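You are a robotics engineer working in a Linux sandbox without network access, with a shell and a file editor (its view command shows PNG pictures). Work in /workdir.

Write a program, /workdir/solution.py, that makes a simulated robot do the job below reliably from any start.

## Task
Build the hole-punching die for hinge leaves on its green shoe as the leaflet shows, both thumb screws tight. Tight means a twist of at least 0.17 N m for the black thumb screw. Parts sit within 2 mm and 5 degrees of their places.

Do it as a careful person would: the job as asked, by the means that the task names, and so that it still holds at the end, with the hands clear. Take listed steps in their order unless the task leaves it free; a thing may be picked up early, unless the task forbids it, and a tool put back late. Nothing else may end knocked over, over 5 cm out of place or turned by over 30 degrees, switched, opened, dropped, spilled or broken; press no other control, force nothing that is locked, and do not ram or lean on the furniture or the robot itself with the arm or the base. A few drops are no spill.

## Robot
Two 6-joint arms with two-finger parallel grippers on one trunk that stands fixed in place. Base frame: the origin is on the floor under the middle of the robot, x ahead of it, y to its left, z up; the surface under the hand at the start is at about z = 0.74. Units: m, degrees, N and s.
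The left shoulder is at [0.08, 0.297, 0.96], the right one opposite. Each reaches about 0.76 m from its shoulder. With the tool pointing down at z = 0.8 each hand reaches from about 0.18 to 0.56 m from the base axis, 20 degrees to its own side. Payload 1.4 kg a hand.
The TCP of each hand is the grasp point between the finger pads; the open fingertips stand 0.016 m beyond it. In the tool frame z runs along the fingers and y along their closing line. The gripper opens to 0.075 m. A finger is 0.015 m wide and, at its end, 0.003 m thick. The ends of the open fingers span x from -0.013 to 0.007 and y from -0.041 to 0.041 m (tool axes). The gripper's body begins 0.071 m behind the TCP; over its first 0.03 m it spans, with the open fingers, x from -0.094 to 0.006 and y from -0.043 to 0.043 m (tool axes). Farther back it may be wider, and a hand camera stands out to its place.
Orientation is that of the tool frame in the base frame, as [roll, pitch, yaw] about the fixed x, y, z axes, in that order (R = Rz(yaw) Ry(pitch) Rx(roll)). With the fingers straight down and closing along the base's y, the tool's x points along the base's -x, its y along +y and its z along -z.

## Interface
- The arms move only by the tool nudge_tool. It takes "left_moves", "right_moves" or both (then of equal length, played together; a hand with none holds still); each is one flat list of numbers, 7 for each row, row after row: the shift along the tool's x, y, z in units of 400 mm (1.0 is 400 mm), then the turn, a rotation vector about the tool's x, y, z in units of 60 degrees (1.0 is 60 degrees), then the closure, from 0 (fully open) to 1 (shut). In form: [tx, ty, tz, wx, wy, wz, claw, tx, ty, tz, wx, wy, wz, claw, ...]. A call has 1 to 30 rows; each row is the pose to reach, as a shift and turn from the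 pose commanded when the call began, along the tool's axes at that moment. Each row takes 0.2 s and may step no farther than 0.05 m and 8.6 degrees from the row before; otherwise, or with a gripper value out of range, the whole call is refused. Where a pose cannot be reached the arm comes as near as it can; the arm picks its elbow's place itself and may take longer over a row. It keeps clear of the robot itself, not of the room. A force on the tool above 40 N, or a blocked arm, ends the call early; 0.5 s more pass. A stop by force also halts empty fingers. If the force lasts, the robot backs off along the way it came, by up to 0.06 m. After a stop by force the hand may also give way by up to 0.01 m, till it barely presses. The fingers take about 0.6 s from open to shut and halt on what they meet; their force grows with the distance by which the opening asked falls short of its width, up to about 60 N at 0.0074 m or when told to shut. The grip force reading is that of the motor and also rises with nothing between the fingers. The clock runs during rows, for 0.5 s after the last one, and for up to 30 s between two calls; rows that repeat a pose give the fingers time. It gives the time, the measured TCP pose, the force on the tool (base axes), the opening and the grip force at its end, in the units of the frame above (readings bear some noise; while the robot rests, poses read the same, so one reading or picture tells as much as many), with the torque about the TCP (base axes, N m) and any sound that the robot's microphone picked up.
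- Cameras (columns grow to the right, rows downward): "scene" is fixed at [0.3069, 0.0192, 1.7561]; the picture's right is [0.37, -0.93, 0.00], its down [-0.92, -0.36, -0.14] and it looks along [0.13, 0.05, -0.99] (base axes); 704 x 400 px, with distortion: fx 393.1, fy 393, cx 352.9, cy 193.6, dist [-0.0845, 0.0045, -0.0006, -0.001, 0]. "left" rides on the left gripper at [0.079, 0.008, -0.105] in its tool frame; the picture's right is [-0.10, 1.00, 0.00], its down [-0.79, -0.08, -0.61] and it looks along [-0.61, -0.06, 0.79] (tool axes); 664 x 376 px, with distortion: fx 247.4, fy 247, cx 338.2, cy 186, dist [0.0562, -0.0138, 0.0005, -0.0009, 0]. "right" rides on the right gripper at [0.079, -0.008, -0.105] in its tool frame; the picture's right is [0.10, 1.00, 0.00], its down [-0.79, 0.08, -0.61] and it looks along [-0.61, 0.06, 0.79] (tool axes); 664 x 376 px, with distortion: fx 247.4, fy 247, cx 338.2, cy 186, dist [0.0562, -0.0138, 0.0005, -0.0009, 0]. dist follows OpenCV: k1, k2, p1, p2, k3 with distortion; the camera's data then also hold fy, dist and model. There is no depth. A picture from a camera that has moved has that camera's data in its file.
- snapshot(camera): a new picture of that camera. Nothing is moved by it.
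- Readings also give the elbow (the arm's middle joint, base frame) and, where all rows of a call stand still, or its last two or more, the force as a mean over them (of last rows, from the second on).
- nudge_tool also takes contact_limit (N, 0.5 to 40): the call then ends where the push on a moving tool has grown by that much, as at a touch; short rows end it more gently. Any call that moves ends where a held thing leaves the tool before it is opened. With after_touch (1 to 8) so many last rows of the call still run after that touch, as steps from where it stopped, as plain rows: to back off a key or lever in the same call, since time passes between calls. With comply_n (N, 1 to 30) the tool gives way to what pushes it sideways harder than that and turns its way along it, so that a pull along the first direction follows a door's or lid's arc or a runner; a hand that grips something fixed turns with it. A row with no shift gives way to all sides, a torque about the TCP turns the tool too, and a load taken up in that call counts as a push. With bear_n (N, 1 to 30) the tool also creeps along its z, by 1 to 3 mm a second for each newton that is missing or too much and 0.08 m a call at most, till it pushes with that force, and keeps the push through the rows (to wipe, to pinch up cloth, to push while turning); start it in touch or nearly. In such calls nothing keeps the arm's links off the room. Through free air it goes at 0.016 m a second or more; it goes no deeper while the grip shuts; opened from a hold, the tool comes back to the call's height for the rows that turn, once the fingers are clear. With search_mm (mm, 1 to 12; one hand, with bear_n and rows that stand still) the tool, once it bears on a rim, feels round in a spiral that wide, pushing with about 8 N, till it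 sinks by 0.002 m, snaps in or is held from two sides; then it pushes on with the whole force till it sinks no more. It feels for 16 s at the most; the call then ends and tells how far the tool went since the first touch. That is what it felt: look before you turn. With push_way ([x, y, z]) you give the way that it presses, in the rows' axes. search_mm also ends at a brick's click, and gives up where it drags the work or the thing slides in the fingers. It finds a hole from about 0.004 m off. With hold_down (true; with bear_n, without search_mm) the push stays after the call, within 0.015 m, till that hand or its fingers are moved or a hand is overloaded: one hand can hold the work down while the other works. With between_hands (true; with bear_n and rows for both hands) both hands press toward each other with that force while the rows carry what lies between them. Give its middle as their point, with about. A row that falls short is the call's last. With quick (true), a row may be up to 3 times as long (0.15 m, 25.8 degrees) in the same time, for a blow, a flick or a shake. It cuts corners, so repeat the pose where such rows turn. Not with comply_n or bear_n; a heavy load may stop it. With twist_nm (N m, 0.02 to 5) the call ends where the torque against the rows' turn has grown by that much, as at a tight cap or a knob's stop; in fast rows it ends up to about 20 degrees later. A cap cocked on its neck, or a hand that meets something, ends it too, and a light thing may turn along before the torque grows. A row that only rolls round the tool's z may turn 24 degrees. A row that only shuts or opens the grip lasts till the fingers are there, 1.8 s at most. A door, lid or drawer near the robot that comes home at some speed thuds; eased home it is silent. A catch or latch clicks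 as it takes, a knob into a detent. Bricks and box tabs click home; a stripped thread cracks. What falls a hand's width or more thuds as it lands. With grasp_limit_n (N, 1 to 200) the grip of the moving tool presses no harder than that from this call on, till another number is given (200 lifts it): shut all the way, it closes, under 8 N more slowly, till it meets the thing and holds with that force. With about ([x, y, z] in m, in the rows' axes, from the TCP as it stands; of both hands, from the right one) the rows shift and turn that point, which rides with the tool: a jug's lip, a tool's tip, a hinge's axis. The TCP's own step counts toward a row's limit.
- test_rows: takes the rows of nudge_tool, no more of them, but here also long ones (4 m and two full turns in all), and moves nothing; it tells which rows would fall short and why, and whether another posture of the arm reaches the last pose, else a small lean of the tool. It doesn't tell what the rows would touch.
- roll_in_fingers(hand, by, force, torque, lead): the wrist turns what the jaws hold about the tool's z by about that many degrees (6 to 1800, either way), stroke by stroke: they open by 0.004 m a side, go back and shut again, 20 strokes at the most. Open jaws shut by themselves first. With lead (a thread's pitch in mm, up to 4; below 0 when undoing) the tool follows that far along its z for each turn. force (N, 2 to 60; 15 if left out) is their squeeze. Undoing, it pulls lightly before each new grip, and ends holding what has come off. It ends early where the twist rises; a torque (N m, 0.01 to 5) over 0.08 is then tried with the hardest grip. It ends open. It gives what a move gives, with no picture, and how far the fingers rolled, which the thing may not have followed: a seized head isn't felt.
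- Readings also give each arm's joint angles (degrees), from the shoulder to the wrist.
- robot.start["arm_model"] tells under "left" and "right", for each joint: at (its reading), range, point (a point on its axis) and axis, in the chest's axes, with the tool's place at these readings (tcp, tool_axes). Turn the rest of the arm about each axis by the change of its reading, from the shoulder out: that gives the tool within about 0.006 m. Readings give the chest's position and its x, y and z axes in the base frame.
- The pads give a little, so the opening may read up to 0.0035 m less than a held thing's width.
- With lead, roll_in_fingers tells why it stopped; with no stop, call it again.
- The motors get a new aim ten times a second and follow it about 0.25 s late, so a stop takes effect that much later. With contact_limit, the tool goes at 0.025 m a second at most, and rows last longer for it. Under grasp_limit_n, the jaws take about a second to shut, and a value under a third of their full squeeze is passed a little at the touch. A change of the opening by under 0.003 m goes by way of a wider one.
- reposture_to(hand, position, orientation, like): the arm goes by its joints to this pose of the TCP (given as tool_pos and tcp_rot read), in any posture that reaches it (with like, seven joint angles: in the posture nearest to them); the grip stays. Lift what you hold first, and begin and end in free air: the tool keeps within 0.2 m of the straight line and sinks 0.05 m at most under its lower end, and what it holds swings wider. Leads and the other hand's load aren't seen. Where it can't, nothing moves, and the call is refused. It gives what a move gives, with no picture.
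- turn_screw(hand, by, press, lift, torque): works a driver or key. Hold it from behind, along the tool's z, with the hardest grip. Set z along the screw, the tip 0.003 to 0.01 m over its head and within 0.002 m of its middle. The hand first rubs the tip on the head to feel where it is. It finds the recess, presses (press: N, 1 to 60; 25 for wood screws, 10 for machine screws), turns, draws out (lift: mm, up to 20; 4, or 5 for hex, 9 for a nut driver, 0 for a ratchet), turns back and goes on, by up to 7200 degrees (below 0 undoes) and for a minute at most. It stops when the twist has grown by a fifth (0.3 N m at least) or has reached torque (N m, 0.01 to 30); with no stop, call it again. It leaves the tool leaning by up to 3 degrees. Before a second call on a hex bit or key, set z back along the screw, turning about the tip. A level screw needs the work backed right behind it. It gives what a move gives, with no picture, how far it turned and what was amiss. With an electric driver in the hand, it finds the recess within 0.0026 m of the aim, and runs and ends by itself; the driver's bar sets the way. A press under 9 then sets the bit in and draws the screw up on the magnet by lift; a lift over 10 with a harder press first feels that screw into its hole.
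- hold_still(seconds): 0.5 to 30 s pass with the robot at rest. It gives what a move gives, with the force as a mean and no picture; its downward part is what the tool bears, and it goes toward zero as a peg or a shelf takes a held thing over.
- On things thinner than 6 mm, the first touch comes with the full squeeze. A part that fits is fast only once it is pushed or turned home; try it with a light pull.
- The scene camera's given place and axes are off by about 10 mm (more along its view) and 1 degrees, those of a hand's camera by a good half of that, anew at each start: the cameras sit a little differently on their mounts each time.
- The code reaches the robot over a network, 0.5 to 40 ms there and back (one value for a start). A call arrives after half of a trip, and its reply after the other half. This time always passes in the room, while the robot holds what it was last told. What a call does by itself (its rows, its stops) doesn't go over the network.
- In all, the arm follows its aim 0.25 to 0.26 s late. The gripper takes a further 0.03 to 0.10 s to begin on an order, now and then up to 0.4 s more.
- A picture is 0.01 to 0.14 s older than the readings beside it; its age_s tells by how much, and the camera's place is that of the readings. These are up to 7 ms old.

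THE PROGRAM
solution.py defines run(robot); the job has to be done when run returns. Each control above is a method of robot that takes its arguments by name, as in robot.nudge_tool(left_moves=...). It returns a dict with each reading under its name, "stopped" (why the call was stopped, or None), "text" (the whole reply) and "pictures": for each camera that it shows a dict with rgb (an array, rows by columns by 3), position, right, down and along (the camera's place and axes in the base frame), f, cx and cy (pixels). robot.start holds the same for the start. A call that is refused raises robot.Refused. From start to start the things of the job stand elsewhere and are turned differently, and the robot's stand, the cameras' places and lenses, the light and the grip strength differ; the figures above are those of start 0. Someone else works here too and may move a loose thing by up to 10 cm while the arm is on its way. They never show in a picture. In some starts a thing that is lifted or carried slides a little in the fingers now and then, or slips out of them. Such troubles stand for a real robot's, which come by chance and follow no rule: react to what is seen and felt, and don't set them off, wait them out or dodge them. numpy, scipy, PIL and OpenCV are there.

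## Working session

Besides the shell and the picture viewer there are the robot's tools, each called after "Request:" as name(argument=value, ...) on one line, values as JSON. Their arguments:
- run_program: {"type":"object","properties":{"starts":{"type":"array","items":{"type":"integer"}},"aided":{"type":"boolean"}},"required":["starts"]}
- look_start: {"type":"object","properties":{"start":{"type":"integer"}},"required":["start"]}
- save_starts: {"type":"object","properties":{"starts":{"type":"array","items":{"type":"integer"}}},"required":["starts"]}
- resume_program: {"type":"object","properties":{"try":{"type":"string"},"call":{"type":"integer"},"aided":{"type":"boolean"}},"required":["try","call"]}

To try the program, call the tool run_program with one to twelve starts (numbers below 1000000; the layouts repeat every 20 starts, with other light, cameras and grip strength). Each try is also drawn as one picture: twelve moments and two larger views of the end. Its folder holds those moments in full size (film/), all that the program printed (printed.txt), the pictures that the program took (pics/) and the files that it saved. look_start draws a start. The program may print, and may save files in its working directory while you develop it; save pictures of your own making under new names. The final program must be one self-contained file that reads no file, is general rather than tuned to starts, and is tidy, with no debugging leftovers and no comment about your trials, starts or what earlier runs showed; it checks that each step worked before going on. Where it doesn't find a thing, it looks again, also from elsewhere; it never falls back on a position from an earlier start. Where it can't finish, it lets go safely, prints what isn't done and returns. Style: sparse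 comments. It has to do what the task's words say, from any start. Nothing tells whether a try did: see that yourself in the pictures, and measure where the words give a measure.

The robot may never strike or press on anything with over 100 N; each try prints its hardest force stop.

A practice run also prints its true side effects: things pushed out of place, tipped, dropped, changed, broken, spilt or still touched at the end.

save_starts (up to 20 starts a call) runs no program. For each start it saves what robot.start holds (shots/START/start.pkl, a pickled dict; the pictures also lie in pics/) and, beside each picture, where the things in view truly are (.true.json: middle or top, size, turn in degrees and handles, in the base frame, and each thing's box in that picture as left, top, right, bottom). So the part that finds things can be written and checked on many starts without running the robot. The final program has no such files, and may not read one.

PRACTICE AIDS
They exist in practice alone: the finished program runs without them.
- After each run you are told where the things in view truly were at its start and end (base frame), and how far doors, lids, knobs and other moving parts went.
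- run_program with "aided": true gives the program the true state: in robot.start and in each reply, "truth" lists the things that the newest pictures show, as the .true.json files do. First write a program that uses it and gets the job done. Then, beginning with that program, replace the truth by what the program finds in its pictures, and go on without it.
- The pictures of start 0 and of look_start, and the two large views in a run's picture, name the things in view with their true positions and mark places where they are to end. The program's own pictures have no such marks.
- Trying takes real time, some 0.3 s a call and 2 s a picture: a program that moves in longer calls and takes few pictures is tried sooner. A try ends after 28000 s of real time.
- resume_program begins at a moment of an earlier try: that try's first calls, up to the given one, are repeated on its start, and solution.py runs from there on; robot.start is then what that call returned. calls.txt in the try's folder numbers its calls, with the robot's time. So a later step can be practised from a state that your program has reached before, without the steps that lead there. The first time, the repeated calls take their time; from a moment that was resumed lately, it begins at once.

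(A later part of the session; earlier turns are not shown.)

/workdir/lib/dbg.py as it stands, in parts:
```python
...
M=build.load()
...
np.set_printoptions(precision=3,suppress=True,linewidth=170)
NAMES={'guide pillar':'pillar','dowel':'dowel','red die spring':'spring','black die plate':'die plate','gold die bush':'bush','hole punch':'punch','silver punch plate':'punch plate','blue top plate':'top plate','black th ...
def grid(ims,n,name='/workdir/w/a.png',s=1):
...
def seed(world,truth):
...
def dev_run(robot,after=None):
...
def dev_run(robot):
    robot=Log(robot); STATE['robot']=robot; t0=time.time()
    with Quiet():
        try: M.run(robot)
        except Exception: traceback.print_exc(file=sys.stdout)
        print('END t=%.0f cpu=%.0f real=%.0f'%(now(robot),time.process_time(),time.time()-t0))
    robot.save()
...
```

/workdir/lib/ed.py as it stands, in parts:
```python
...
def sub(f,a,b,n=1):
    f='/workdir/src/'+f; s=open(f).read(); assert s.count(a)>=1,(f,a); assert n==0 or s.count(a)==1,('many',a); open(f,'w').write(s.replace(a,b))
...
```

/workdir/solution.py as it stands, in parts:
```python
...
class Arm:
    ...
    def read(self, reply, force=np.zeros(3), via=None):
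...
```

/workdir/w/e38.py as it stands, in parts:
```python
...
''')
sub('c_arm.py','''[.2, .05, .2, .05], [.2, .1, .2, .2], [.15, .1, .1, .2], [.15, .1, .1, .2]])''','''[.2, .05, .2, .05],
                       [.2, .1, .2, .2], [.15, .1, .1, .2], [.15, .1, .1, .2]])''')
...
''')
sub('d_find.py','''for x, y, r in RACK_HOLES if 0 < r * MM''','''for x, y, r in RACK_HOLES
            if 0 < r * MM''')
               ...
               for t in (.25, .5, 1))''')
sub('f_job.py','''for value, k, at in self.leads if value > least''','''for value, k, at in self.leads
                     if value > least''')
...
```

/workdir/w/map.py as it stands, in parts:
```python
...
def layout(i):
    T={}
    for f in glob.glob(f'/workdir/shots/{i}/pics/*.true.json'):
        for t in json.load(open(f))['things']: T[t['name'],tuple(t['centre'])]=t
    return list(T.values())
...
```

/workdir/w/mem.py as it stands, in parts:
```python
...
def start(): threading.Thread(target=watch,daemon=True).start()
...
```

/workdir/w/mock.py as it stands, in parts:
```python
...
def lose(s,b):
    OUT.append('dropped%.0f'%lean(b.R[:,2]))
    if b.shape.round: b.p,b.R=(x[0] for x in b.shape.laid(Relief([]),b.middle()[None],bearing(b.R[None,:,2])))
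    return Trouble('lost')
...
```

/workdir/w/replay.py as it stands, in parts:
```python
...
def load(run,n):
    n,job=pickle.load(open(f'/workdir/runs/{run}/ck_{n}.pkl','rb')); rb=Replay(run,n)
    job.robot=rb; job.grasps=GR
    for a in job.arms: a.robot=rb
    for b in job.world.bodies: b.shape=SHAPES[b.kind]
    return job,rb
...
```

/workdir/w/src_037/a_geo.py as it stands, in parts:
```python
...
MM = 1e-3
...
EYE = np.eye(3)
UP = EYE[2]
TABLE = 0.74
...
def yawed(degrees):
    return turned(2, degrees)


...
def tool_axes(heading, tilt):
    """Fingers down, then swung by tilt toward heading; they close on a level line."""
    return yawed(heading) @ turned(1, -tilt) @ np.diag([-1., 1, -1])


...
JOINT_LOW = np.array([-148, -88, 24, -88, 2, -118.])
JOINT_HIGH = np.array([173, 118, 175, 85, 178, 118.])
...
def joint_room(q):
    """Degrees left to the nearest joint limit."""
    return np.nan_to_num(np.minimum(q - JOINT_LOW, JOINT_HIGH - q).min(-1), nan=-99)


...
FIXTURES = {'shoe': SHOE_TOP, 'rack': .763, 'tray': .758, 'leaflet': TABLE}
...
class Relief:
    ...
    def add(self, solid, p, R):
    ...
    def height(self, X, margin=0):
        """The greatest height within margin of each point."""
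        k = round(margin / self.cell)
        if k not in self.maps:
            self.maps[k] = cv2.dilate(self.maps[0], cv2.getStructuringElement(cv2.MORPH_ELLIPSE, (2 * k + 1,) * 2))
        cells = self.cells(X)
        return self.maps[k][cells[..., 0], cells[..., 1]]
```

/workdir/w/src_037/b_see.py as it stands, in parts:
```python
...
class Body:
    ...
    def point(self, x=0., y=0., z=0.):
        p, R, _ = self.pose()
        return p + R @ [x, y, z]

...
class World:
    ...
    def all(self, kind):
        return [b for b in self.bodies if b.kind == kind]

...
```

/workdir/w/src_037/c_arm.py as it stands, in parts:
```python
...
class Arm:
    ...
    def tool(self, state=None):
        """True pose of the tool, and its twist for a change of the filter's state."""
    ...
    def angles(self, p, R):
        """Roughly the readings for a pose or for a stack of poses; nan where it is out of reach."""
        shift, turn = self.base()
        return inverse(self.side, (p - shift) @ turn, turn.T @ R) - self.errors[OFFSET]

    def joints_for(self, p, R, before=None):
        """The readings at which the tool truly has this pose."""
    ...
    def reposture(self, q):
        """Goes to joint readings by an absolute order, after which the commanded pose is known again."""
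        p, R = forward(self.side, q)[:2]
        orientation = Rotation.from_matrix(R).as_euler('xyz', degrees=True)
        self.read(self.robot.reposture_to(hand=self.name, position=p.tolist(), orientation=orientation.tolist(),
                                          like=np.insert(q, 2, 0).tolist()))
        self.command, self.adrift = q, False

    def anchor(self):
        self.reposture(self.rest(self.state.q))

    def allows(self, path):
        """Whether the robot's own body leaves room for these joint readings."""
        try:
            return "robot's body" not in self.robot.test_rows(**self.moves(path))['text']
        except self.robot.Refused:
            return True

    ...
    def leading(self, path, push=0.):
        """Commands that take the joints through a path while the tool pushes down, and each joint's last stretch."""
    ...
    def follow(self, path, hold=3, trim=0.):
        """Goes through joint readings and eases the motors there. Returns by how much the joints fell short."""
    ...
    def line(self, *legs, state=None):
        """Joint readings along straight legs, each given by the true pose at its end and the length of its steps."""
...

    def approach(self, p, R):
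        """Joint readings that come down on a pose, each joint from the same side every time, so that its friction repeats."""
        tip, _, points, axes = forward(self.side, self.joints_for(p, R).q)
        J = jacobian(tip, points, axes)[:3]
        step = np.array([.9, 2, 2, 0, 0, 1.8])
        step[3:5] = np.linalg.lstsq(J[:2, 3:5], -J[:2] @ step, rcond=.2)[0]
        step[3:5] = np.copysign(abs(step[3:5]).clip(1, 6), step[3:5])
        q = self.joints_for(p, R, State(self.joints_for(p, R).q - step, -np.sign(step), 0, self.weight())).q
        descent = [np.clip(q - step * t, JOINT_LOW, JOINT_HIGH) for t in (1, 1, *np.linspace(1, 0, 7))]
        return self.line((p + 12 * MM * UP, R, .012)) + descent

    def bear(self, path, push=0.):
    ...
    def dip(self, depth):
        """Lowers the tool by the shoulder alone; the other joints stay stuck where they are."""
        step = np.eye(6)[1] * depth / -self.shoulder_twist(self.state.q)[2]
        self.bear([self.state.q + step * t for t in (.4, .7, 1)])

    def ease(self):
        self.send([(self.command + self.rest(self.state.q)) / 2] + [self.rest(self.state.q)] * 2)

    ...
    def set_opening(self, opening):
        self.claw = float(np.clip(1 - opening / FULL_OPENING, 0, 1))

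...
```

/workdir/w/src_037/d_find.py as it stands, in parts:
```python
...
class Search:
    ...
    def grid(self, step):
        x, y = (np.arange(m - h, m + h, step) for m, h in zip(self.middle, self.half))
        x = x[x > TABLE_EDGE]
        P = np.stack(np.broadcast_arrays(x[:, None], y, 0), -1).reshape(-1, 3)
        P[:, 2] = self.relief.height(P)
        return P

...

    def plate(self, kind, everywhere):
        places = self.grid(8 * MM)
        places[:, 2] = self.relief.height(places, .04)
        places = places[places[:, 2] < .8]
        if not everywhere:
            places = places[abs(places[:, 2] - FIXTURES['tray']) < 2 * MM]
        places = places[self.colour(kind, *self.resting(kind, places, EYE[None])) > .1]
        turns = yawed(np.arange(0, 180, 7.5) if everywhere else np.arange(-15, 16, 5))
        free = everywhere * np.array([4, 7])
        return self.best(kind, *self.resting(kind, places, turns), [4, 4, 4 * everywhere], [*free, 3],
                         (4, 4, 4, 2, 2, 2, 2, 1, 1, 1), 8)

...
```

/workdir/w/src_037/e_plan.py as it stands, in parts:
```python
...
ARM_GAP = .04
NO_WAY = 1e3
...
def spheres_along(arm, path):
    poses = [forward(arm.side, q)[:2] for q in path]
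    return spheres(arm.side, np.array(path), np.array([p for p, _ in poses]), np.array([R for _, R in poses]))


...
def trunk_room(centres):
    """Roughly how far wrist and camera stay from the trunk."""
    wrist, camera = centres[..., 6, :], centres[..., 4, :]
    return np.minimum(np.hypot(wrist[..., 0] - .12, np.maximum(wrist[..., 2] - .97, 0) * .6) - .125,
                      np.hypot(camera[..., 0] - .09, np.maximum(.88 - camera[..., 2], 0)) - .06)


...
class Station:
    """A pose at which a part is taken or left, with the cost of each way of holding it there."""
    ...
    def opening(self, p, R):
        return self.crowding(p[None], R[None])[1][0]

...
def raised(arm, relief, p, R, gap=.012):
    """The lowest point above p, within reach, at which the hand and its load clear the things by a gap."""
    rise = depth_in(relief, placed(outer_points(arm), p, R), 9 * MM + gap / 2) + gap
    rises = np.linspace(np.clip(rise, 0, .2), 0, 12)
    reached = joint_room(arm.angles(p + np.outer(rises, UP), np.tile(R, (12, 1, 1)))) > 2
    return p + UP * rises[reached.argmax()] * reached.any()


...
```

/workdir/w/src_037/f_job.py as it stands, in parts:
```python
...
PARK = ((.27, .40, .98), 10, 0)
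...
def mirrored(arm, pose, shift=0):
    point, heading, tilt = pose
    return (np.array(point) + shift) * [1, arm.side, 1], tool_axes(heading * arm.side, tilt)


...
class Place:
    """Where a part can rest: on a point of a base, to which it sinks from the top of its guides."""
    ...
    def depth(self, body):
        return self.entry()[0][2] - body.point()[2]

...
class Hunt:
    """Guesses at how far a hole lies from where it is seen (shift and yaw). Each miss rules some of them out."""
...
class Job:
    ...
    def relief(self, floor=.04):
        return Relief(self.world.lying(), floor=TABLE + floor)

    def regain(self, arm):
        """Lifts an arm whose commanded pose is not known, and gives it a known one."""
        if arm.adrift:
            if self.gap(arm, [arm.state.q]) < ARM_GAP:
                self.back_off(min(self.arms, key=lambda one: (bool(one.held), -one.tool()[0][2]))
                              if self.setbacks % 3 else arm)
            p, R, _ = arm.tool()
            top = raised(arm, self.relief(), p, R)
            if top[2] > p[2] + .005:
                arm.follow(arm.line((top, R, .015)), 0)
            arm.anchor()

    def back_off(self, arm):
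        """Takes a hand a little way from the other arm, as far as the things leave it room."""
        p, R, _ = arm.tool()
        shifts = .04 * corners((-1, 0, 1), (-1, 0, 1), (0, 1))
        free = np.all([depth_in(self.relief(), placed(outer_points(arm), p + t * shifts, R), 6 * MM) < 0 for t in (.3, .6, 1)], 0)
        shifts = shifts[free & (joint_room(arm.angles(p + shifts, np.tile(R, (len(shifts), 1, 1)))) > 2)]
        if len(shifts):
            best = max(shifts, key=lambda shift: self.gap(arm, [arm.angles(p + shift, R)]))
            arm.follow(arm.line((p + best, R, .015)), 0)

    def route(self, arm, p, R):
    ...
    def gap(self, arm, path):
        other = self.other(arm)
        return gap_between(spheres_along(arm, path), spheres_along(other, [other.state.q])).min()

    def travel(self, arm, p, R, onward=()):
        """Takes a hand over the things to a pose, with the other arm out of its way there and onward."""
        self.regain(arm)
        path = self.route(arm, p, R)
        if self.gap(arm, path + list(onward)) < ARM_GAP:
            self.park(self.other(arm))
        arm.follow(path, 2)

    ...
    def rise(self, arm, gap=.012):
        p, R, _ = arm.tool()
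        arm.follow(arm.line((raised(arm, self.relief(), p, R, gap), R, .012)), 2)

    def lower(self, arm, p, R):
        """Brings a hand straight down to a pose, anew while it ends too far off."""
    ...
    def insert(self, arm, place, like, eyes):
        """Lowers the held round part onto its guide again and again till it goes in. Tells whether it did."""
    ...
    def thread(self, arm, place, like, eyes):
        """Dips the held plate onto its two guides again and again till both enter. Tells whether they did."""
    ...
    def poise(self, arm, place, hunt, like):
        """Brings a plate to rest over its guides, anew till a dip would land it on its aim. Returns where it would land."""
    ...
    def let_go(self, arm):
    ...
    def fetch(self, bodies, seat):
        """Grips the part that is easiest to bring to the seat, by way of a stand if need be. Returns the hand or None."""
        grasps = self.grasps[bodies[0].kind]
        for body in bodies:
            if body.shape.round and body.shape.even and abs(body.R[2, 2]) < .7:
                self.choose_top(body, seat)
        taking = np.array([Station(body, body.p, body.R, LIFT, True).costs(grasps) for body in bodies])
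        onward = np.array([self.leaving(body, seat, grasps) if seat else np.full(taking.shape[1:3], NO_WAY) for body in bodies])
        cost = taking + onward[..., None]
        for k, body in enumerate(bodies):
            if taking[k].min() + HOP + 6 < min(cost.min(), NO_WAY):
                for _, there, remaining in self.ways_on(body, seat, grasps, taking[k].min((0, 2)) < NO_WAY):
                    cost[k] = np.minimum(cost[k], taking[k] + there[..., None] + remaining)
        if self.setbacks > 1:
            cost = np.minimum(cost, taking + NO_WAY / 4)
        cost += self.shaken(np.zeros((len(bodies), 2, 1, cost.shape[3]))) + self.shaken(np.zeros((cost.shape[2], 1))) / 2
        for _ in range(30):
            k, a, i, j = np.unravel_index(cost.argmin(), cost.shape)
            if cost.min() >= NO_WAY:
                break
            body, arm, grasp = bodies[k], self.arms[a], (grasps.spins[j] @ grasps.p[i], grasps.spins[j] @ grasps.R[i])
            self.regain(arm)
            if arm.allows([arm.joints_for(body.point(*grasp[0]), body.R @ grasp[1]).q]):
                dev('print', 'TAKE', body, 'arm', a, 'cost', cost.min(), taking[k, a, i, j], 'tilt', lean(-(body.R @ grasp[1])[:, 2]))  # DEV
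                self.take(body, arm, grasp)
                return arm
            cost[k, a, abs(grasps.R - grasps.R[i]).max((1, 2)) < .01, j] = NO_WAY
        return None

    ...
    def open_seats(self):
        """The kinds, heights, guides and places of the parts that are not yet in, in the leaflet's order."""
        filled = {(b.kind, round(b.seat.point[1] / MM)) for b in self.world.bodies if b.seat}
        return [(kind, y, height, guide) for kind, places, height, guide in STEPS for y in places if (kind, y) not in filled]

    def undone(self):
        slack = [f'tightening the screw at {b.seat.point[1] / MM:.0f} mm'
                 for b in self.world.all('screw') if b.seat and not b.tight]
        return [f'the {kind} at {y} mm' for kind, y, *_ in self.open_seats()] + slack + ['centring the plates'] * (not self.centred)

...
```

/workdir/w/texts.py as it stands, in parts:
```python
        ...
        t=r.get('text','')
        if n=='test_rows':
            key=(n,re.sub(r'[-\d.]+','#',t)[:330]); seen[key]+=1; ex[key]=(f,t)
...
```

View /workdir/w/a.png

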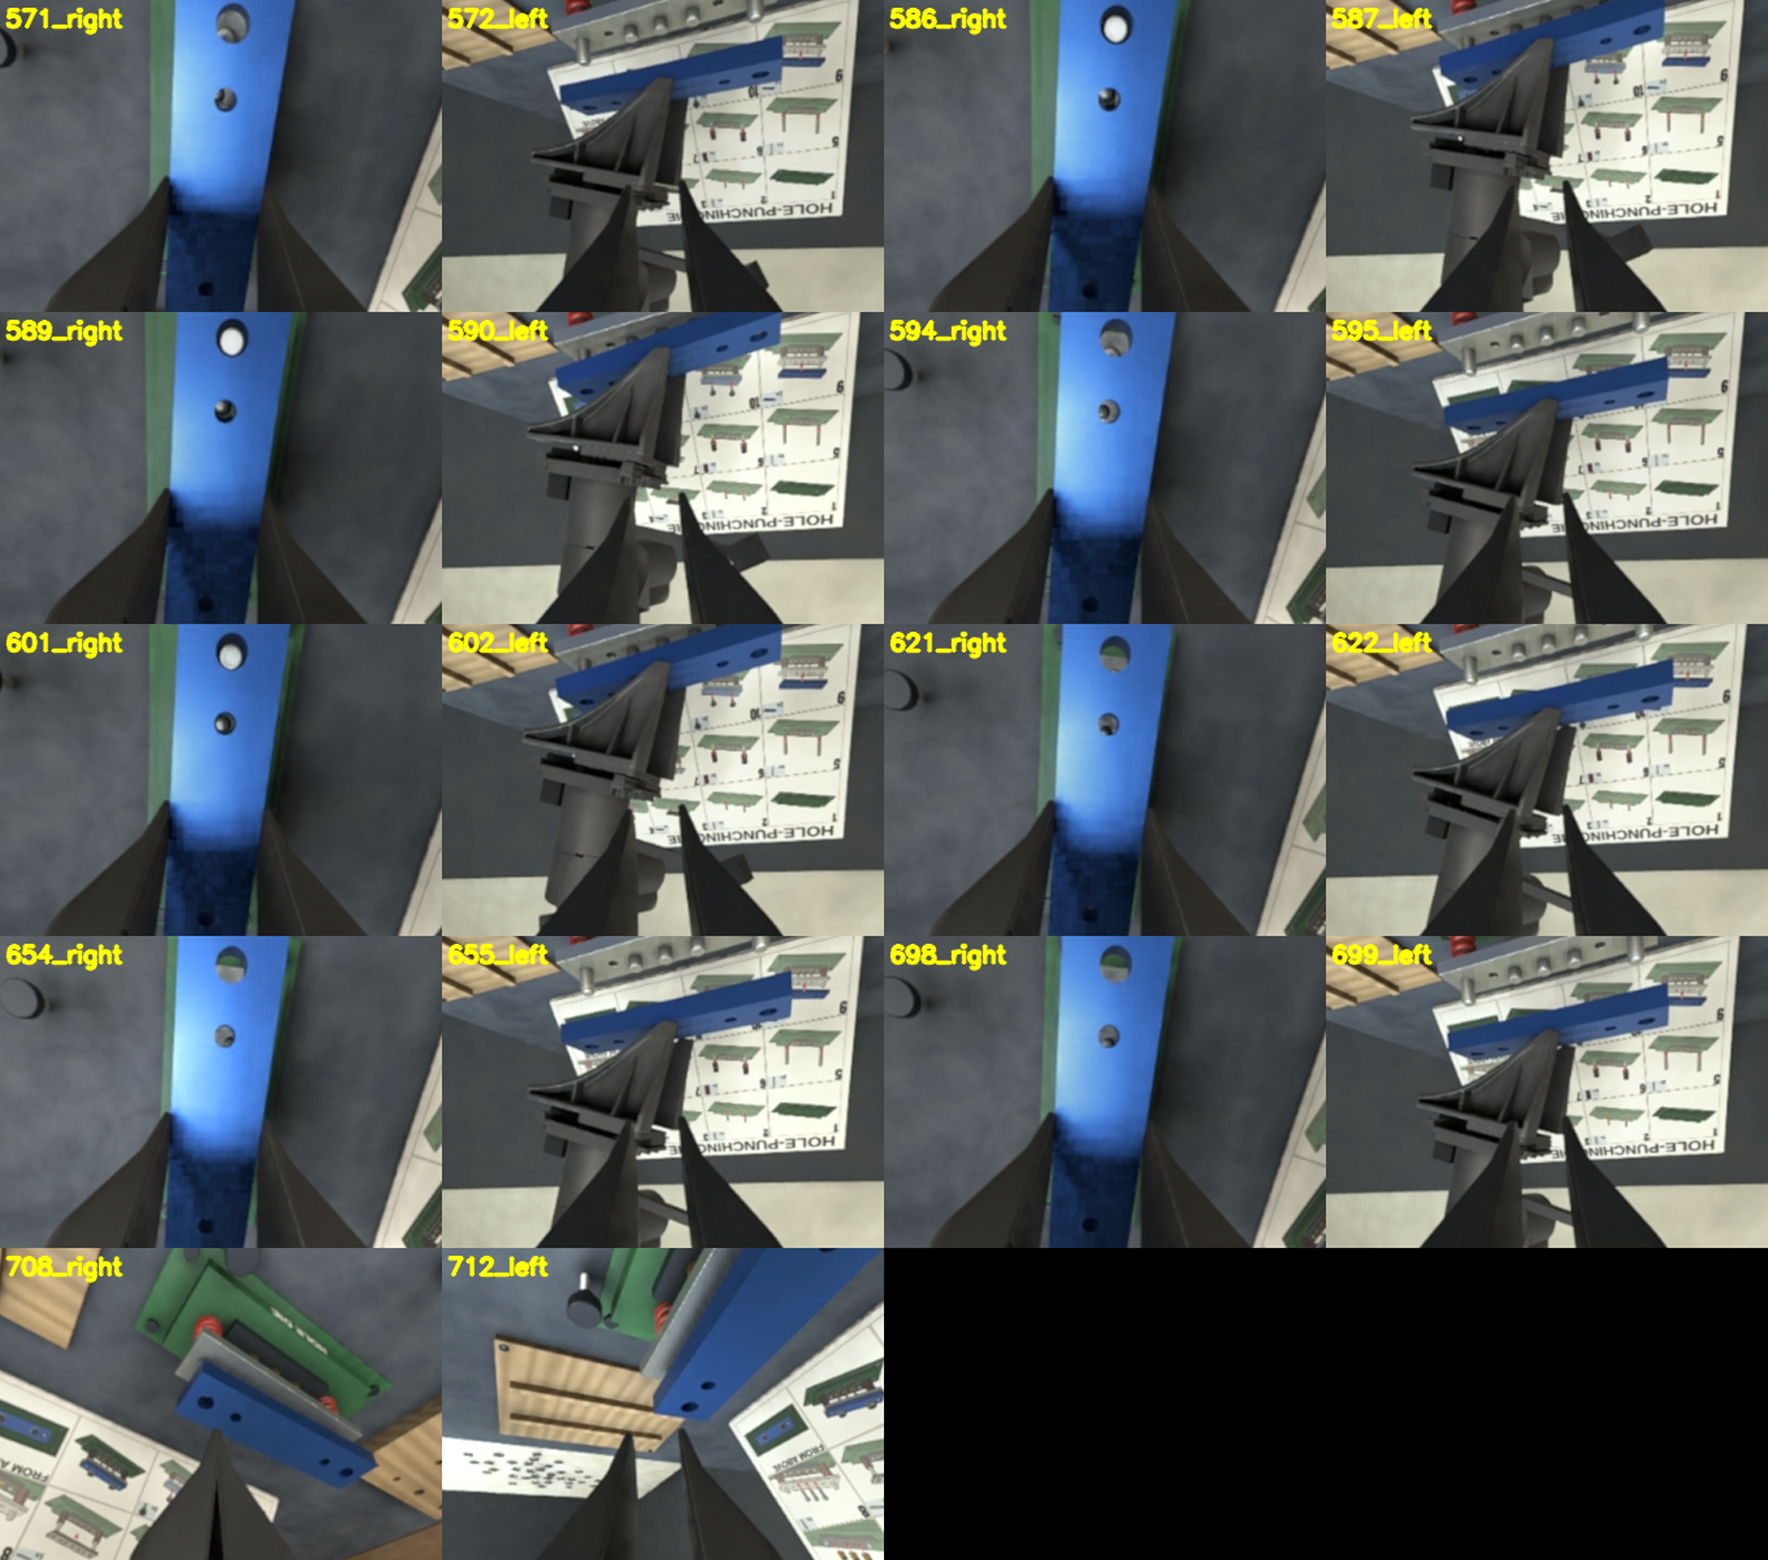

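```bash
cd /workdir && cp -r src w/src_037 && python - <<'EOF'
import sys; sys.path.insert(0,'lib')
from ed import sub
sub('c_arm.py','''    def approach(self, p, R):
        """Joint readings that come down on a pose, each joint from the same side every time, so that its friction repeats."""
''','''    def descent(self, p, R):
        """Joint readings that come down on a pose, each joint from the same side every time, so that its friction repeats."""
''')
sub('c_arm.py','''        descent = [np.clip(q - step * t, JOINT_LOW, JOINT_HIGH) for t in (1, 1, *np.linspace(1, 0, 7))]
        return self.line((p + 12 * MM * UP, R, .012)) + descent
''','''        return [np.clip(q - step * t, JOINT_LOW, JOINT_HIGH) for t in (1, 1, *np.linspace(1, 0, 7))]

    def approach(self, p, R):
        return self.line((p + 12 * MM * UP, R, .012)) + self.descent(p, R)

    def may_descend(self, p, R, spare):
        """Whether the commands that come down on a pose keep off the robot's body, with so much to spare."""
        p = p - spare * EYE[0]
        return joint_room(self.angles(p, R)) > 0 and self.allows(self.leading(self.descent(p, R))[0][2::3])
''')
sub('f_job.py','''                arm.follow(arm.line((top, R, .015)), 0)
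            arm.anchor()

    def back_off(self, arm):
        """Takes a hand a little way from the other arm, as far as the things leave it room."""
''','''                arm.follow(arm.line((top, R, .015)), 0)
            try:
                arm.anchor()
            except self.robot.Refused:
                self.back_off(arm)
                arm.anchor()

    def leeway(self, arm, q):
        return min(self.gap(arm, [q]) - ARM_GAP, trunk_room(spheres_along(arm, [q]))[0])

    def back_off(self, arm):
        """Takes a hand a little way from the other arm and the trunk, as far as the things leave it room."""
''')
sub('f_job.py','''key=lambda shift: self.gap(arm, [arm.angles(p + shift, R)]))''','''key=lambda shift: self.leeway(arm, arm.angles(p + shift, R)) + .05 * shift @ [0, arm.side, 1])''')
sub('f_job.py','''        for _ in range(30):
            k, a, i, j = np.unravel_index(cost.argmin(), cost.shape)''','''        spare = np.full(cost.shape, 8 * MM)
        for _ in range(60):
            k, a, i, j = np.unravel_index(cost.argmin(), cost.shape)''')
sub('f_job.py','''            if arm.allows([arm.joints_for(body.point(*grasp[0]), body.R @ grasp[1]).q]):
''','''            if arm.may_descend(body.point(*grasp[0]), body.R @ grasp[1], spare[k, a, i, j]):
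''')
sub('f_job.py','''            cost[k, a, abs(grasps.R - grasps.R[i]).max((1, 2)) < .01, j] = NO_WAY
''','''            ahead = (grasps.p - grasps.p[i]) @ (body.R @ grasps.spins[j])[0]
            alike = k, a, (abs(grasps.R - grasps.R[i]).max((1, 2)) < .01) & (ahead < 6 * MM), j
            cost[alike] += 8 if spare[k, a, i, j] else NO_WAY
            spare[alike] = 0
''')
sub('d_find.py','''    def plate(self, kind, everywhere):
        places = self.grid(8 * MM)
        places[:, 2] = self.relief.height(places, .04)
        places = places[places[:, 2] < .8]
        if not everywhere:
            places = places[abs(places[:, 2] - FIXTURES['tray']) < 2 * MM]
''','''    def perches(self):
        """Places on top of what is built so far, and a little lower for a plate that rests aslant."""
        places, shoe = self.grid(8 * MM) * [1, 1, 0], self.world.all('shoe')[0]
        places = places[(abs((places - shoe.p) @ shoe.R)[:, :2] < [.03, .06]).all(1)]
        tops = sorted(b.point(z=b.shape.height)[2] for b in self.world.bodies if b.seat)
        return [places + (top - down * MM) * UP for top in tops[-1:] for down in (0, 9, 18)]

    def plate(self, kind, everywhere):
        places = self.grid(8 * MM)
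        places[:, 2] = self.relief.height(places, .04)
        if everywhere:
            places = np.vstack([places[places[:, 2] < .8], *self.perches()])
        else:
            places = places[abs(places[:, 2] - FIXTURES['tray']) < 2 * MM]
''')
EOF
sed -n 1,200p src/a_geo.py | grep -n "def joint_room" -A8; grep -n "def inverse" -A28 src/a_geo.py; cat w/map.py | head -40; sed -n 60,126p lib/dbg.py
```

```text
131:def joint_room(q):
132-    """Degrees left to the nearest joint limit."""
133-    return np.nan_to_num(np.minimum(q - JOINT_LOW, JOINT_HIGH - q).min(-1), nan=-99)
134-
135-
136-def jacobian(p, points, axes):
137-    """Twist of the tool at p for one degree of each joint."""
138-    return np.vstack([cross(axes, p - points).T, axes.T]) * DEG
139-
111:def inverse(side, p, R):
112-    """Joint angles for a tool pose, or for a stack of poses; nan where it is out of reach."""
113-    x, z = R[..., 0], R[..., 2]
114-    wrist = p - .044 * x - .1663 * z - [.06, .3 * side, .96]
115-    a = np.arctan2(wrist[..., 1], wrist[..., 0])
116-    out = np.stack([np.cos(a), np.sin(a), 0 * a], -1)
117-    pitch = np.arctan2((z * out).sum(-1), z[..., 2]) % (2 * np.pi)
118-    r = (wrist * out).sum(-1) - .02 - .074 * np.sin(pitch)
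119-    h = wrist[..., 2] - .074 * np.cos(pitch)
120-    upper, fore = .264, np.hypot(.06, .245)
121-    c = (r * r + h * h - upper ** 2 - fore ** 2) / (2 * upper * fore)
122-    bend = np.where(abs(c) <= 1, np.arccos(np.clip(c, -1, 1)), np.nan)
123-    q2 = np.arctan2(r, h) - np.arctan2(fore * np.sin(bend), upper + fore * np.cos(bend))
124-    q3 = bend + np.arctan2(.06, .245)
125-    q5 = np.arccos(np.clip(-side * cross(out, z)[..., 2], -1, 1))
126-    x0 = np.cos(pitch)[..., None] * out - np.sin(pitch)[..., None] * UP
127-    q6 = np.arctan2((cross(x0, x) * z).sum(-1), (x0 * x).sum(-1))
128-    return np.stack([-side * a, q2, q3, pitch - q2 - q3, q5, -side * q6], -1) / DEG
129-
130-
131-def joint_room(q):
132-    """Degrees left to the nearest joint limit."""
133-    return np.nan_to_num(np.minimum(q - JOINT_LOW, JOINT_HIGH - q).min(-1), nan=-99)
134-
135-
136-def jacobian(p, points, axes):
137-    """Twist of the tool at p for one degree of each joint."""
138-    return np.vstack([cross(axes, p - points).T, axes.T]) * DEG
139-
import sys; sys.path.insert(0,'/workdir/lib'); sys.path.insert(0,'/workdir/w')
from dbg import *
import json,glob
def layout(i):
    T={}
    for f in glob.glob(f'/workdir/shots/{i}/pics/*.true.json'):
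        for t in json.load(open(f))['things']: T[t['name'],tuple(t['centre'])]=t
    return list(T.values())
COL={'pillar':(120,120,120),'dowel':(160,160,160),'spring':(255,0,0),'bush':(220,170,0),'punch':(0,160,160),'screw':(0,0,0),'die plate':(40,40,40),'punch plate':(190,190,200),'top plate':(0,0,255)}
if __name__=='__main__':
  ims=[]
  for i in range(20):
    T=layout(i); im=np.full((260,400,3),255,np.uint8); S=400
    px=lambda x,y:(int(200-y*S),int(260-(x-.15)*S))
    pil=min([t['centre'] for t in T if t['name']=='guide pillar'],key=lambda c:c[1]); sh=np.array([pil[0]-.03,pil[1]-.295])
    def box(c,hx,hy,col,yaw=0,th=1):
        P=(corners((-hx,hx),(-hy,hy),(0,))[[0,1,3,2]]@yawed(yaw).T)[:,:2]+c[:2]
        cv2.polylines(im,[np.array([px(*p) for p in P])],True,col,th)
    box(sh,.04,.098,(0,160,0)); box(sh,.05,.125,(0,160,0)); box(sh+[-.02,.283],.075,.105,(160,100,0)); box(sh+[-.056,-.266],.11,.095,(160,100,0))
    for t in T:
        k=NAMES.get(t['name']); c=np.array(t['centre'])
        if k is None: print(i,t); continue
        if 'plate' in k: box(c,t['size'][0]/2,t['size'][1]/2,COL[k],t['yaw'],1+(t['tilt']>0))
        else: cv2.circle(im,px(*c[:2]),max(2,int(SHAPES[k].radius*S)),COL[k],-1 if t['tilt']<3 else 1)
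        if t['tilt']>0: cv2.putText(im,str(t['tilt']),px(*c[:2]),0,.4,(255,0,255))
    cv2.putText(im,f'{i} n={len(T)}',(3,14),0,.5,(0,0,0)); cv2.rectangle(im,(0,0),(399,259),(0,0,0))
    ims.append(im)
  grid(ims,4)
    return obj
def keep(robot,v,tag=''):
    robot.note(view=dict(tag=tag,rgb=v.rgb,p=v.p,R=v.R,focal=v.focal,centre=v.centre,dist=v.dist,side=v.arm.name,tool=v.arm.tool(v.state)[:2],
        bodies=[(b.kind,)+b.pose()[:2] for b in v.arm.world.bodies],dots=[(o.body.kind,o.fit,o.uv+o.shift@o.twist) for o in v.outlines.values()]))
def kept(run):
    out=[]
    for n,k,r in pickle.load(open(f'/workdir/runs/{run}/log.pkl','rb')):
        if n=='note' and 'view' in k:
            v=View.__new__(View); v.__dict__.update(k['view']); v.size=np.array(v.rgb.shape[1::-1]); v.cache={}; out.append(v)
    return out
def show(v,s=2,at=None,half=(80,60),dots=True,gain=1):
    im=cv2.resize(np.clip(v.rgb*float(gain),0,255).astype(np.uint8),None,fx=s,fy=s,interpolation=cv2.INTER_CUBIC)
    for k,f,uv in v.dots if dots else []:
        for u in (uv+.5)*s-.5: cv2.circle(im,(int(u[0]*16),int(u[1]*16)),9,(255,0,255) if f>.2 else (255,255,0),-1,cv2.LINE_AA,4)
    if at is not None:
        u=(v.project(np.array(at)) if len(at)==3 else np.array(at)); u=np.clip(u,half,v.size-half).astype(int)
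        im=np.ascontiguousarray(im[(u[1]-half[1])*s:(u[1]+half[1])*s,(u[0]-half[0])*s:(u[0]+half[0])*s])
    cv2.putText(im,v.tag,(3,14),0,.45,(255,255,0),1,cv2.LINE_AA)
    return im

class Quiet:
    """send prints to out.txt so that the tool reply stays short"""
    def __enter__(s):
        import sys; s.old=sys.stdout; sys.stdout=open('out.txt','w',buffering=1)
    def __exit__(s,*a):
        import sys; sys.stdout.close(); sys.stdout=s.old

def replay_survey(run):
    log=pickle.load(open(f'/workdir/runs/{run}/log.pkl','rb'))
    class Rb: start=log[0][2]
    w=World(); A={n:Arm(Rb,w,n) for n in ('left','right')}; V={n:[] for n in A}
    for n,k,r in log[1:]:
        if n=='nudge_tool':
            for s in A:
                if s+'_moves' in k: A[s].read(r)
        if n=='snapshot' and k['camera'] in A and len(V[k['camera']])<6: V[k['camera']].append(View(r['pictures'][k['camera']],A[k['camera']]))
    T={}
    for n,k,r in log:
        for t in r.get('truth') or []: T[t['name'],tuple(np.round(t['centre'],2))]=t
    return w,V,list(T.values())
def dev(*a): pass
M.dev=dev

STATE={'robot':None,'last':''}
def fmt(x):
    if isinstance(x,Body):
        return inhand(x) if x.holder else '%s %s lean %.1f'%(x.kind,x.p.round(4),lean(x.R[:,2]))
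    if isinstance(x,np.ndarray): return np.array2string(x,precision=3 if abs(x).max()<1 and abs(x).max()>.3 and len(x)==3 and x[2]>.7 else 1,floatmode='fixed',sign=' ')
    if isinstance(x,(float,np.floating)): return '%.2f'%x
    if isinstance(x,list): return '['+' '.join(map(fmt,x))+']'
    return str(x)
def inhand(b):
    P=b.world.P[b.slot,b.slot]; return 'foot %s axis %s sd %s'%((b.p*1000).round(1),np.degrees(np.arctan2(-b.R[:2,2],-b.R[2,2])).round(1),np.sqrt(np.diag(P))[:3].round(4)*1000)
def now(robot): return next(r['t'] for n,k,r in robot.log[::-1] if 't' in r)
def dev(what,*a):
    robot=STATE['robot']
    if robot is None: return
    if what=='print':
        STATE['last']=' '.join(map(fmt,a)); print('%4.0f'%now(robot),STATE['last'])
    elif what=='views':
        for v in a[0]: keep(robot,v,'%d %s t%.0f'%(sum(n=='note' and 'view' in k for n,k,r in robot.log),v.arm.name[0],now(robot)))
        if a[1]: dev('print','   look',[v.share(a[1]) if a[1] in v.outlines else -1. for v in a[0]],a[1])
    elif what=='checkpoint': checkpoint(robot,*a)
    else: robot.note(**{what:a})
M.dev=dev
def slim(r): return {k:v for k,v in r.items() if k!='pictures'}
Log.save=lambda s: pickle.dump([(n,k,slim(r)) for n,k,r in s.log],open('log.pkl','wb'))
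```

```bash
cd /workdir && cat > w/dev_near.py <<'EOF'
import sys; sys.path.insert(0,'/workdir/lib')
from dbg import *
import json
def perch(robot):
    todo=['die plate','punch plate','top plate']; thread=M.Job.thread
    def faulty(self,arm,place,like,eyes):
        body=arm.held
        if body.kind not in todo: return thread(self,arm,place,like,eyes)
        todo.remove(body.kind); print('INJECT',body.kind)
        hunt=Hunt(self.world.random,1.7*MM,.06); hunt.aim=np.array([.5*MM,7*MM,0])
        self.poise(arm,place,hunt,like); arm.dip(3*MM-place.depth(body)); arm.ease(); self.let_go(arm)
        raise self.lose(body)
    M.Job.thread=faulty
    undone=M.Job.undone
    M.Job.undone=lambda s:[u for u in undone(s) if 'screw' not in u and 'centring' not in u]
    M.run(robot)
def near(robot):
    job=M.Job(robot); w=job.world; job.shoe=seed(w,robot.truth)
    for arm in job.arms: arm.reposture(arm.joints_for(*mirrored(arm,PARK)).q)
    for b in list(w.bodies):
        if b.kind not in FIXTURES and b.p[0]<.33: w.bodies.remove(b)
    H=.045
    def take(self,body,arm,grasp):
        p,R=body.point(*grasp[0]),body.R@grasp[1]
        print('   trunk room %.3f'%trunk_room(spheres_along(arm,[arm.joints_for(p,R).q]))[0],arm.name,p)
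        arm.set_opening(Station(body,body.p,body.R,0,True).opening(p,R))
        self.travel(arm,raised(arm,self.relief(),p,R),R,[arm.joints_for(p,R).q]); print('   travelled')
        self.lower(arm,p-[.003,0,0],R); self.rise(arm)
    M.Job.take=take
    def pose_of(arm,name):
        d=json.load(open(f'/workdir/runs/037_start176/pics/{name}.json')); C=np.c_[d['right'],d['down'],d['along']]
        u,_,v=np.linalg.svd(C@arm.mount[1].T); R=u@v; return np.array(d['position'])-R@arm.mount[0]+.01*UP,R
    def attempt(kind,xy,yaw,z=.03):
        body=w.add(kind,[*xy,TABLE+z],yawed(yaw),1,1)
        k,y,h,g=[s for s in job.open_seats() if s[0]==kind][-1]
        seat=Place(job.shoe,np.array([0,y,h])*MM)
        for job.setbacks in range(4):
            n=len(robot.log)
            try:
                arm=job.fetch([body],seat); print('RESULT',kind,xy,yaw,'try',job.setbacks,'ok' if arm else 'NONE','tests',sum(x[0]=='test_rows' for x in robot.log[n:]))
                if arm: break
            except (Trouble,robot.Refused) as t:
                print('RESULT',kind,xy,yaw,'try',job.setbacks,'TROUBLE',t,[l for l in robot.log[-1][2].get('text','').split('\n') if 'reach' in l])
        w.bodies.remove(body); job.setbacks=0
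    reposture=M.Arm.reposture
    def rep(s,q):
        try: reposture(s,q)
        except robot.Refused: print('   REFUSED anchor',s.name,s.state.q); raise
    M.Arm.reposture=rep
    L,R_=job.arms
    for xy in ((.26,.07),(.246,.195),(.235,.02)):
        try:
            job.travel(R_,*pose_of(R_,'456_right')); job.travel(L,*pose_of(L,'457_left'))
        except (Trouble,robot.Refused) as t: print('setup',t)
        attempt('punch',xy,0,.02)
    for xy,yaw in (((.238,-.031),36-90),((.238,-.031),36),((.23,.0),0),((.22,-.06),90),((.235,.05),20),((.21,-.12),-30)):
        attempt('top plate',xy,yaw,.02)
    for arm,pt,heading,tilt in ((L,(.33,.05,.88),-30,0),(L,(.33,.0,.9),-80,0),(R_,(.33,-.02,.86),0,10),(L,(.33,.1,.9),-120,-10),(R_,(.33,-.1,.95),80,0)):
        try:
            p,R=np.array(pt),tool_axes(heading,tilt); job.travel(arm,p,R)
            try: arm.follow(arm.line((p-[.15,0,0],R,.02)),0); print('no hit')
            except Trouble as t: print('HIT',t,[l for l in robot.log[-1][2].get('text','').split('\n') if 'reach' in l])
            job.regain(arm); print('RESULT regained',arm.tool()[0])
        except (Trouble,robot.Refused) as t: print('RESULT regain TROUBLE',t)
def run(robot):
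    top=[t for t in robot.start['truth'] if t['name']=='blue top plate'][0]['centre']
    dev_run(robot,near if abs(top[0]-.506)<.01 and abs(top[1]+.281)<.01 else perch)
EOF
python - <<'EOF'
import sys; sys.path.insert(0,'/workdir/w')
from map import *
for i in (16,10,13): print(i,[(t['centre'],t['yaw']) for t in layout(i) if t['name']=='blue top plate'],[(t['name'],t['centre']) for t in layout(i) if t['centre'][0]<.33])
EOF
timeout 200 python w/mock.py 13 16 2>&1 | tail -5 | cut -c1-600
```

```text
16 [([0.506, -0.281, 0.763], 92.0)] [('hole punch', [0.246, 0.195, 0.76]), ('gold die bush', [0.278, -0.329, 0.749]), ('hole punch', [0.259, 0.073, 0.76])]
10 [([0.333, -0.199, 0.747], -87.0)] [('gold die bush', [0.281, -0.212, 0.749])]
13 [([0.284, -0.064, 0.75], 42.0)] [('red die spring', [0.299, 0.13, 0.763]), ('black die plate', [0.316, -0.246, 0.763]), ('hole punch', [0.226, 0.144, 0.76]), ('gold die bush', [0.235, -0.21, 0.749]), ('blue top plate', [0.284, -0.064, 0.75]), ('black thumb screw', [0.258, 0.184, 0.759])]
13 OK sim710 cpu18 doL:1>0 doL:1>0 diPR:4>2 buR:3>1 buR:4>1 buL:4>1 piL:0>0 piL:1>0 spL:1>0 spL:1>1 puPR:3>1 puL:3>0 puL:4>0 puL:5>1 toPR:2>1 scL:2>0 scL:3>0 swingL:12/7 swingR:12/7
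16 OK sim712 cpu17 doL:1>0 doL:3>1 diPR:3>0 buR:2>0 buR:3>0 buR:4>0 piL:1>0 piL:3>2 spR:1>0 spR:2>0 puPR:3>0 puR:4>0 puR:4>0 puR:6>0 toPR:2>0 scL:3>0 scL:4>3 swingR:12/7 swingR:12/8
```

```bash
cd /workdir && diff -r w/src_037 src | head -120; cmp solution.py w/final_037.py && echo "solution is still 037"; ls -la w/dev_near.py; ls runs | tail -3
```

```text
diff -r w/src_037/c_arm.py src/c_arm.py
299c299
<     def approach(self, p, R):
---
>     def descent(self, p, R):
307,308c307,315
<         descent = [np.clip(q - step * t, JOINT_LOW, JOINT_HIGH) for t in (1, 1, *np.linspace(1, 0, 7))]
<         return self.line((p + 12 * MM * UP, R, .012)) + descent
---
>         return [np.clip(q - step * t, JOINT_LOW, JOINT_HIGH) for t in (1, 1, *np.linspace(1, 0, 7))]
> 
>     def approach(self, p, R):
>         return self.line((p + 12 * MM * UP, R, .012)) + self.descent(p, R)
> 
>     def may_descend(self, p, R, spare):
>         """Whether the commands that come down on a pose keep off the robot's body, with so much to spare."""
>         p = p - spare * EYE[0]
>         return joint_room(self.angles(p, R)) > 0 and self.allows(self.leading(self.descent(p, R))[0][2::3])
diff -r w/src_037/d_find.py src/d_find.py
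191a192,198
>     def perches(self):
>         """Places on top of what is built so far, and a little lower for a plate that rests aslant."""
>         places, shoe = self.grid(8 * MM) * [1, 1, 0], self.world.all('shoe')[0]
>         places = places[(abs((places - shoe.p) @ shoe.R)[:, :2] < [.03, .06]).all(1)]
>         tops = sorted(b.point(z=b.shape.height)[2] for b in self.world.bodies if b.seat)
>         return [places + (top - down * MM) * UP for top in tops[-1:] for down in (0, 9, 18)]
> 
195,196c202,204
<         places = places[places[:, 2] < .8]
<         if not everywhere:
---
>         if everywhere:
>             places = np.vstack([places[places[:, 2] < .8], *self.perches()])
>         else:
diff -r w/src_037/f_job.py src/f_job.py
183c183,190
<             arm.anchor()
---
>             try:
>                 arm.anchor()
>             except self.robot.Refused:
>                 self.back_off(arm)
>                 arm.anchor()
> 
>     def leeway(self, arm, q):
>         return min(self.gap(arm, [q]) - ARM_GAP, trunk_room(spheres_along(arm, [q]))[0])
186c193
<         """Takes a hand a little way from the other arm, as far as the things leave it room."""
---
>         """Takes a hand a little way from the other arm and the trunk, as far as the things leave it room."""
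192c199
<             best = max(shifts, key=lambda shift: self.gap(arm, [arm.angles(p + shift, R)]))
---
>             best = max(shifts, key=lambda shift: self.leeway(arm, arm.angles(p + shift, R)) + .05 * shift @ [0, arm.side, 1])
889c896,897
<         for _ in range(30):
---
>         spare = np.full(cost.shape, 8 * MM)
>         for _ in range(60):
895c903
<             if arm.allows([arm.joints_for(body.point(*grasp[0]), body.R @ grasp[1]).q]):
---
>             if arm.may_descend(body.point(*grasp[0]), body.R @ grasp[1], spare[k, a, i, j]):
899c907,910
<             cost[k, a, abs(grasps.R - grasps.R[i]).max((1, 2)) < .01, j] = NO_WAY
---
>             ahead = (grasps.p - grasps.p[i]) @ (body.R @ grasps.spins[j])[0]
>             alike = k, a, (abs(grasps.R - grasps.R[i]).max((1, 2)) < .01) & (ahead < 6 * MM), j
>             cost[alike] += 8 if spare[k, a, i, j] else NO_WAY
>             spare[alike] = 0
Only in w/src_037: src
solution is still 037
-rw-r--r-- 1 agent agent 3808 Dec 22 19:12 w/dev_near.py
037_start186
037_start190
037_start197
```

```bash
cd /workdir && cp w/dev_near.py solution.py && python -c "import ast;ast.parse(open('solution.py').read())"
```

```text
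(no output)
```

Request:
run_program(starts=[176,190], aided=true)

```text
start 176: the program ran to its end; ended at 197 s after 69 calls; force stops 0; side effects: none; picture: runs/038_start176/film.png
truly, at the start (base frame, m): guide pillar middle [0.485, 0.28, 0.794], turned -90.0 degrees; dowel middle [0.485, 0.17, 0.766], turned -90.0 degrees; red die spring middle [0.582, -0.129, 0.763], turned 179.0 degrees; guide pillar middle [0.485, 0.22, 0.794], turned -90.0 degrees; dowel middle [0.485, 0.125, 0.766], turned -90.0 degrees; red die spring middle [0.435, 0.091, 0.763], turned -59.0 degrees; black die plate middle [0.37, -0.345, 0.763], turned -90.0 degrees; gold die bush middle [0.559, -0.038, 0.749], turned 12.0 degrees; hole punch middle [0.246, 0.195, 0.76], turned -102.0 degrees; gold die bush middle [0.347, -0.131, 0.749], turned -30.0 degrees; hole punch middle [0.5, -0.085, 0.765], turned -80.0 degrees; gold die bush middle [0.278, -0.329, 0.749], turned 12.0 degrees; hole punch middle [0.259, 0.073, 0.76], turned 46.0 degrees; silver punch plate middle [0.445, -0.345, 0.763], turned -90.0 degrees; blue top plate middle [0.506, -0.281, 0.763], turned 92.0 degrees; black thumb screw middle [0.557, 0.041, 0.759], turned -160.0 degrees
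truly, at the end (base frame, m): guide pillar middle [0.485, 0.28, 0.794], turned -90.0 degrees; dowel middle [0.485, 0.17, 0.766], turned -90.0 degrees; red die spring middle [0.582, -0.129, 0.763], turned 179.0 degrees; guide pillar middle [0.485, 0.22, 0.794], turned -90.0 degrees; dowel middle [0.485, 0.125, 0.766], turned -90.0 degrees; red die spring middle [0.435, 0.091, 0.763], turned -59.0 degrees; black die plate middle [0.37, -0.345, 0.763], turned -90.0 degrees; gold die bush middle [0.559, -0.038, 0.749], turned 12.0 degrees; hole punch middle [0.246, 0.195, 0.76], turned -102.0 degrees; gold die bush middle [0.347, -0.131, 0.749], turned -30.0 degrees; hole punch middle [0.5, -0.085, 0.765], turned -80.0 degrees; gold die bush middle [0.278, -0.329, 0.749], turned 12.0 degrees; hole punch middle [0.259, 0.073, 0.76], turned 46.0 degrees; silver punch plate middle [0.445, -0.345, 0.763], turned -90.0 degrees; blue top plate middle [0.506, -0.281, 0.763], turned 92.0 degrees; black thumb screw middle [0.557, 0.041, 0.759], turned -160.0 degrees

start 190: the program ran to its end; ended at 2774 s after 1858 calls; force stops 0; side effects: none; picture: runs/038_start190/film.png
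truly, at the start (base frame, m): guide pillar middle [0.535, 0.28, 0.794], turned -90.0 degrees; dowel middle [0.535, 0.17, 0.766], turned -90.0 degrees; red die spring middle [0.572, 0.173, 0.763], turned 124.0 degrees; guide pillar middle [0.535, 0.22, 0.794], turned -90.0 degrees; dowel middle [0.535, 0.125, 0.766], turned -90.0 degrees; red die spring middle [0.624, 0.053, 0.763], turned 158.0 degrees; black die plate middle [0.416, -0.345, 0.763], turned -89.0 degrees; gold die bush middle [0.281, -0.212, 0.749], turned -157.0 degrees; hole punch middle [0.367, 0.024, 0.76], turned 139.0 degrees; gold die bush middle [0.334, -0.299, 0.749], turned 57.0 degrees; hole punch middle [0.596, 0.113, 0.76], turned -179.0 degrees; gold die bush middle [0.385, -0.096, 0.749], turned -116.0 degrees; hole punch middle [0.672, 0.154, 0.76], turned 144.0 degrees; silver punch plate middle [0.5, -0.34, 0.763], turned -92.0 degrees; blue top plate middle [0.333, -0.199, 0.747], turned -87.0 degrees; black thumb screw middle [0.362, -0.017, 0.759], turned -33.0 degrees
truly, at the end (base frame, m): guide pillar middle [0.505, -0.002, 0.791], turned -124.0 degrees; dowel middle [0.505, -0.121, 0.763], turned -124.0 degrees; red die spring middle [0.505, -0.002, 0.785], turned 100.0 degrees; guide pillar middle [0.504, -0.146, 0.791], turned -125.0 degrees; dowel middle [0.505, -0.029, 0.763], turned -101.0 degrees; red die spring middle [0.504, -0.146, 0.785], turned 101.0 degrees; black die plate middle [0.504, -0.076, 0.767], turned -90.0 degrees; gold die bush middle [0.504, -0.05, 0.771], turned -136.0 degrees; hole punch middle [0.505, -0.073, 0.806], turned 123.0 degrees; gold die bush middle [0.504, -0.102, 0.771], turned -158.0 degrees; hole punch middle [0.505, -0.047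, 0.806], turned 156.0 degrees; gold die bush middle [0.504, -0.076, 0.771], turned -119.0 degrees; hole punch middle [0.504, -0.099, 0.806], turned 101.0 degrees; silver punch plate middle [0.504, -0.074, 0.813], turned 90.0 degrees; blue top plate middle [0.413, -0.01, 0.747], turned 90.0 degrees; black thumb screw middle [0.362, -0.017, 0.759], turned -33.0 degrees
```

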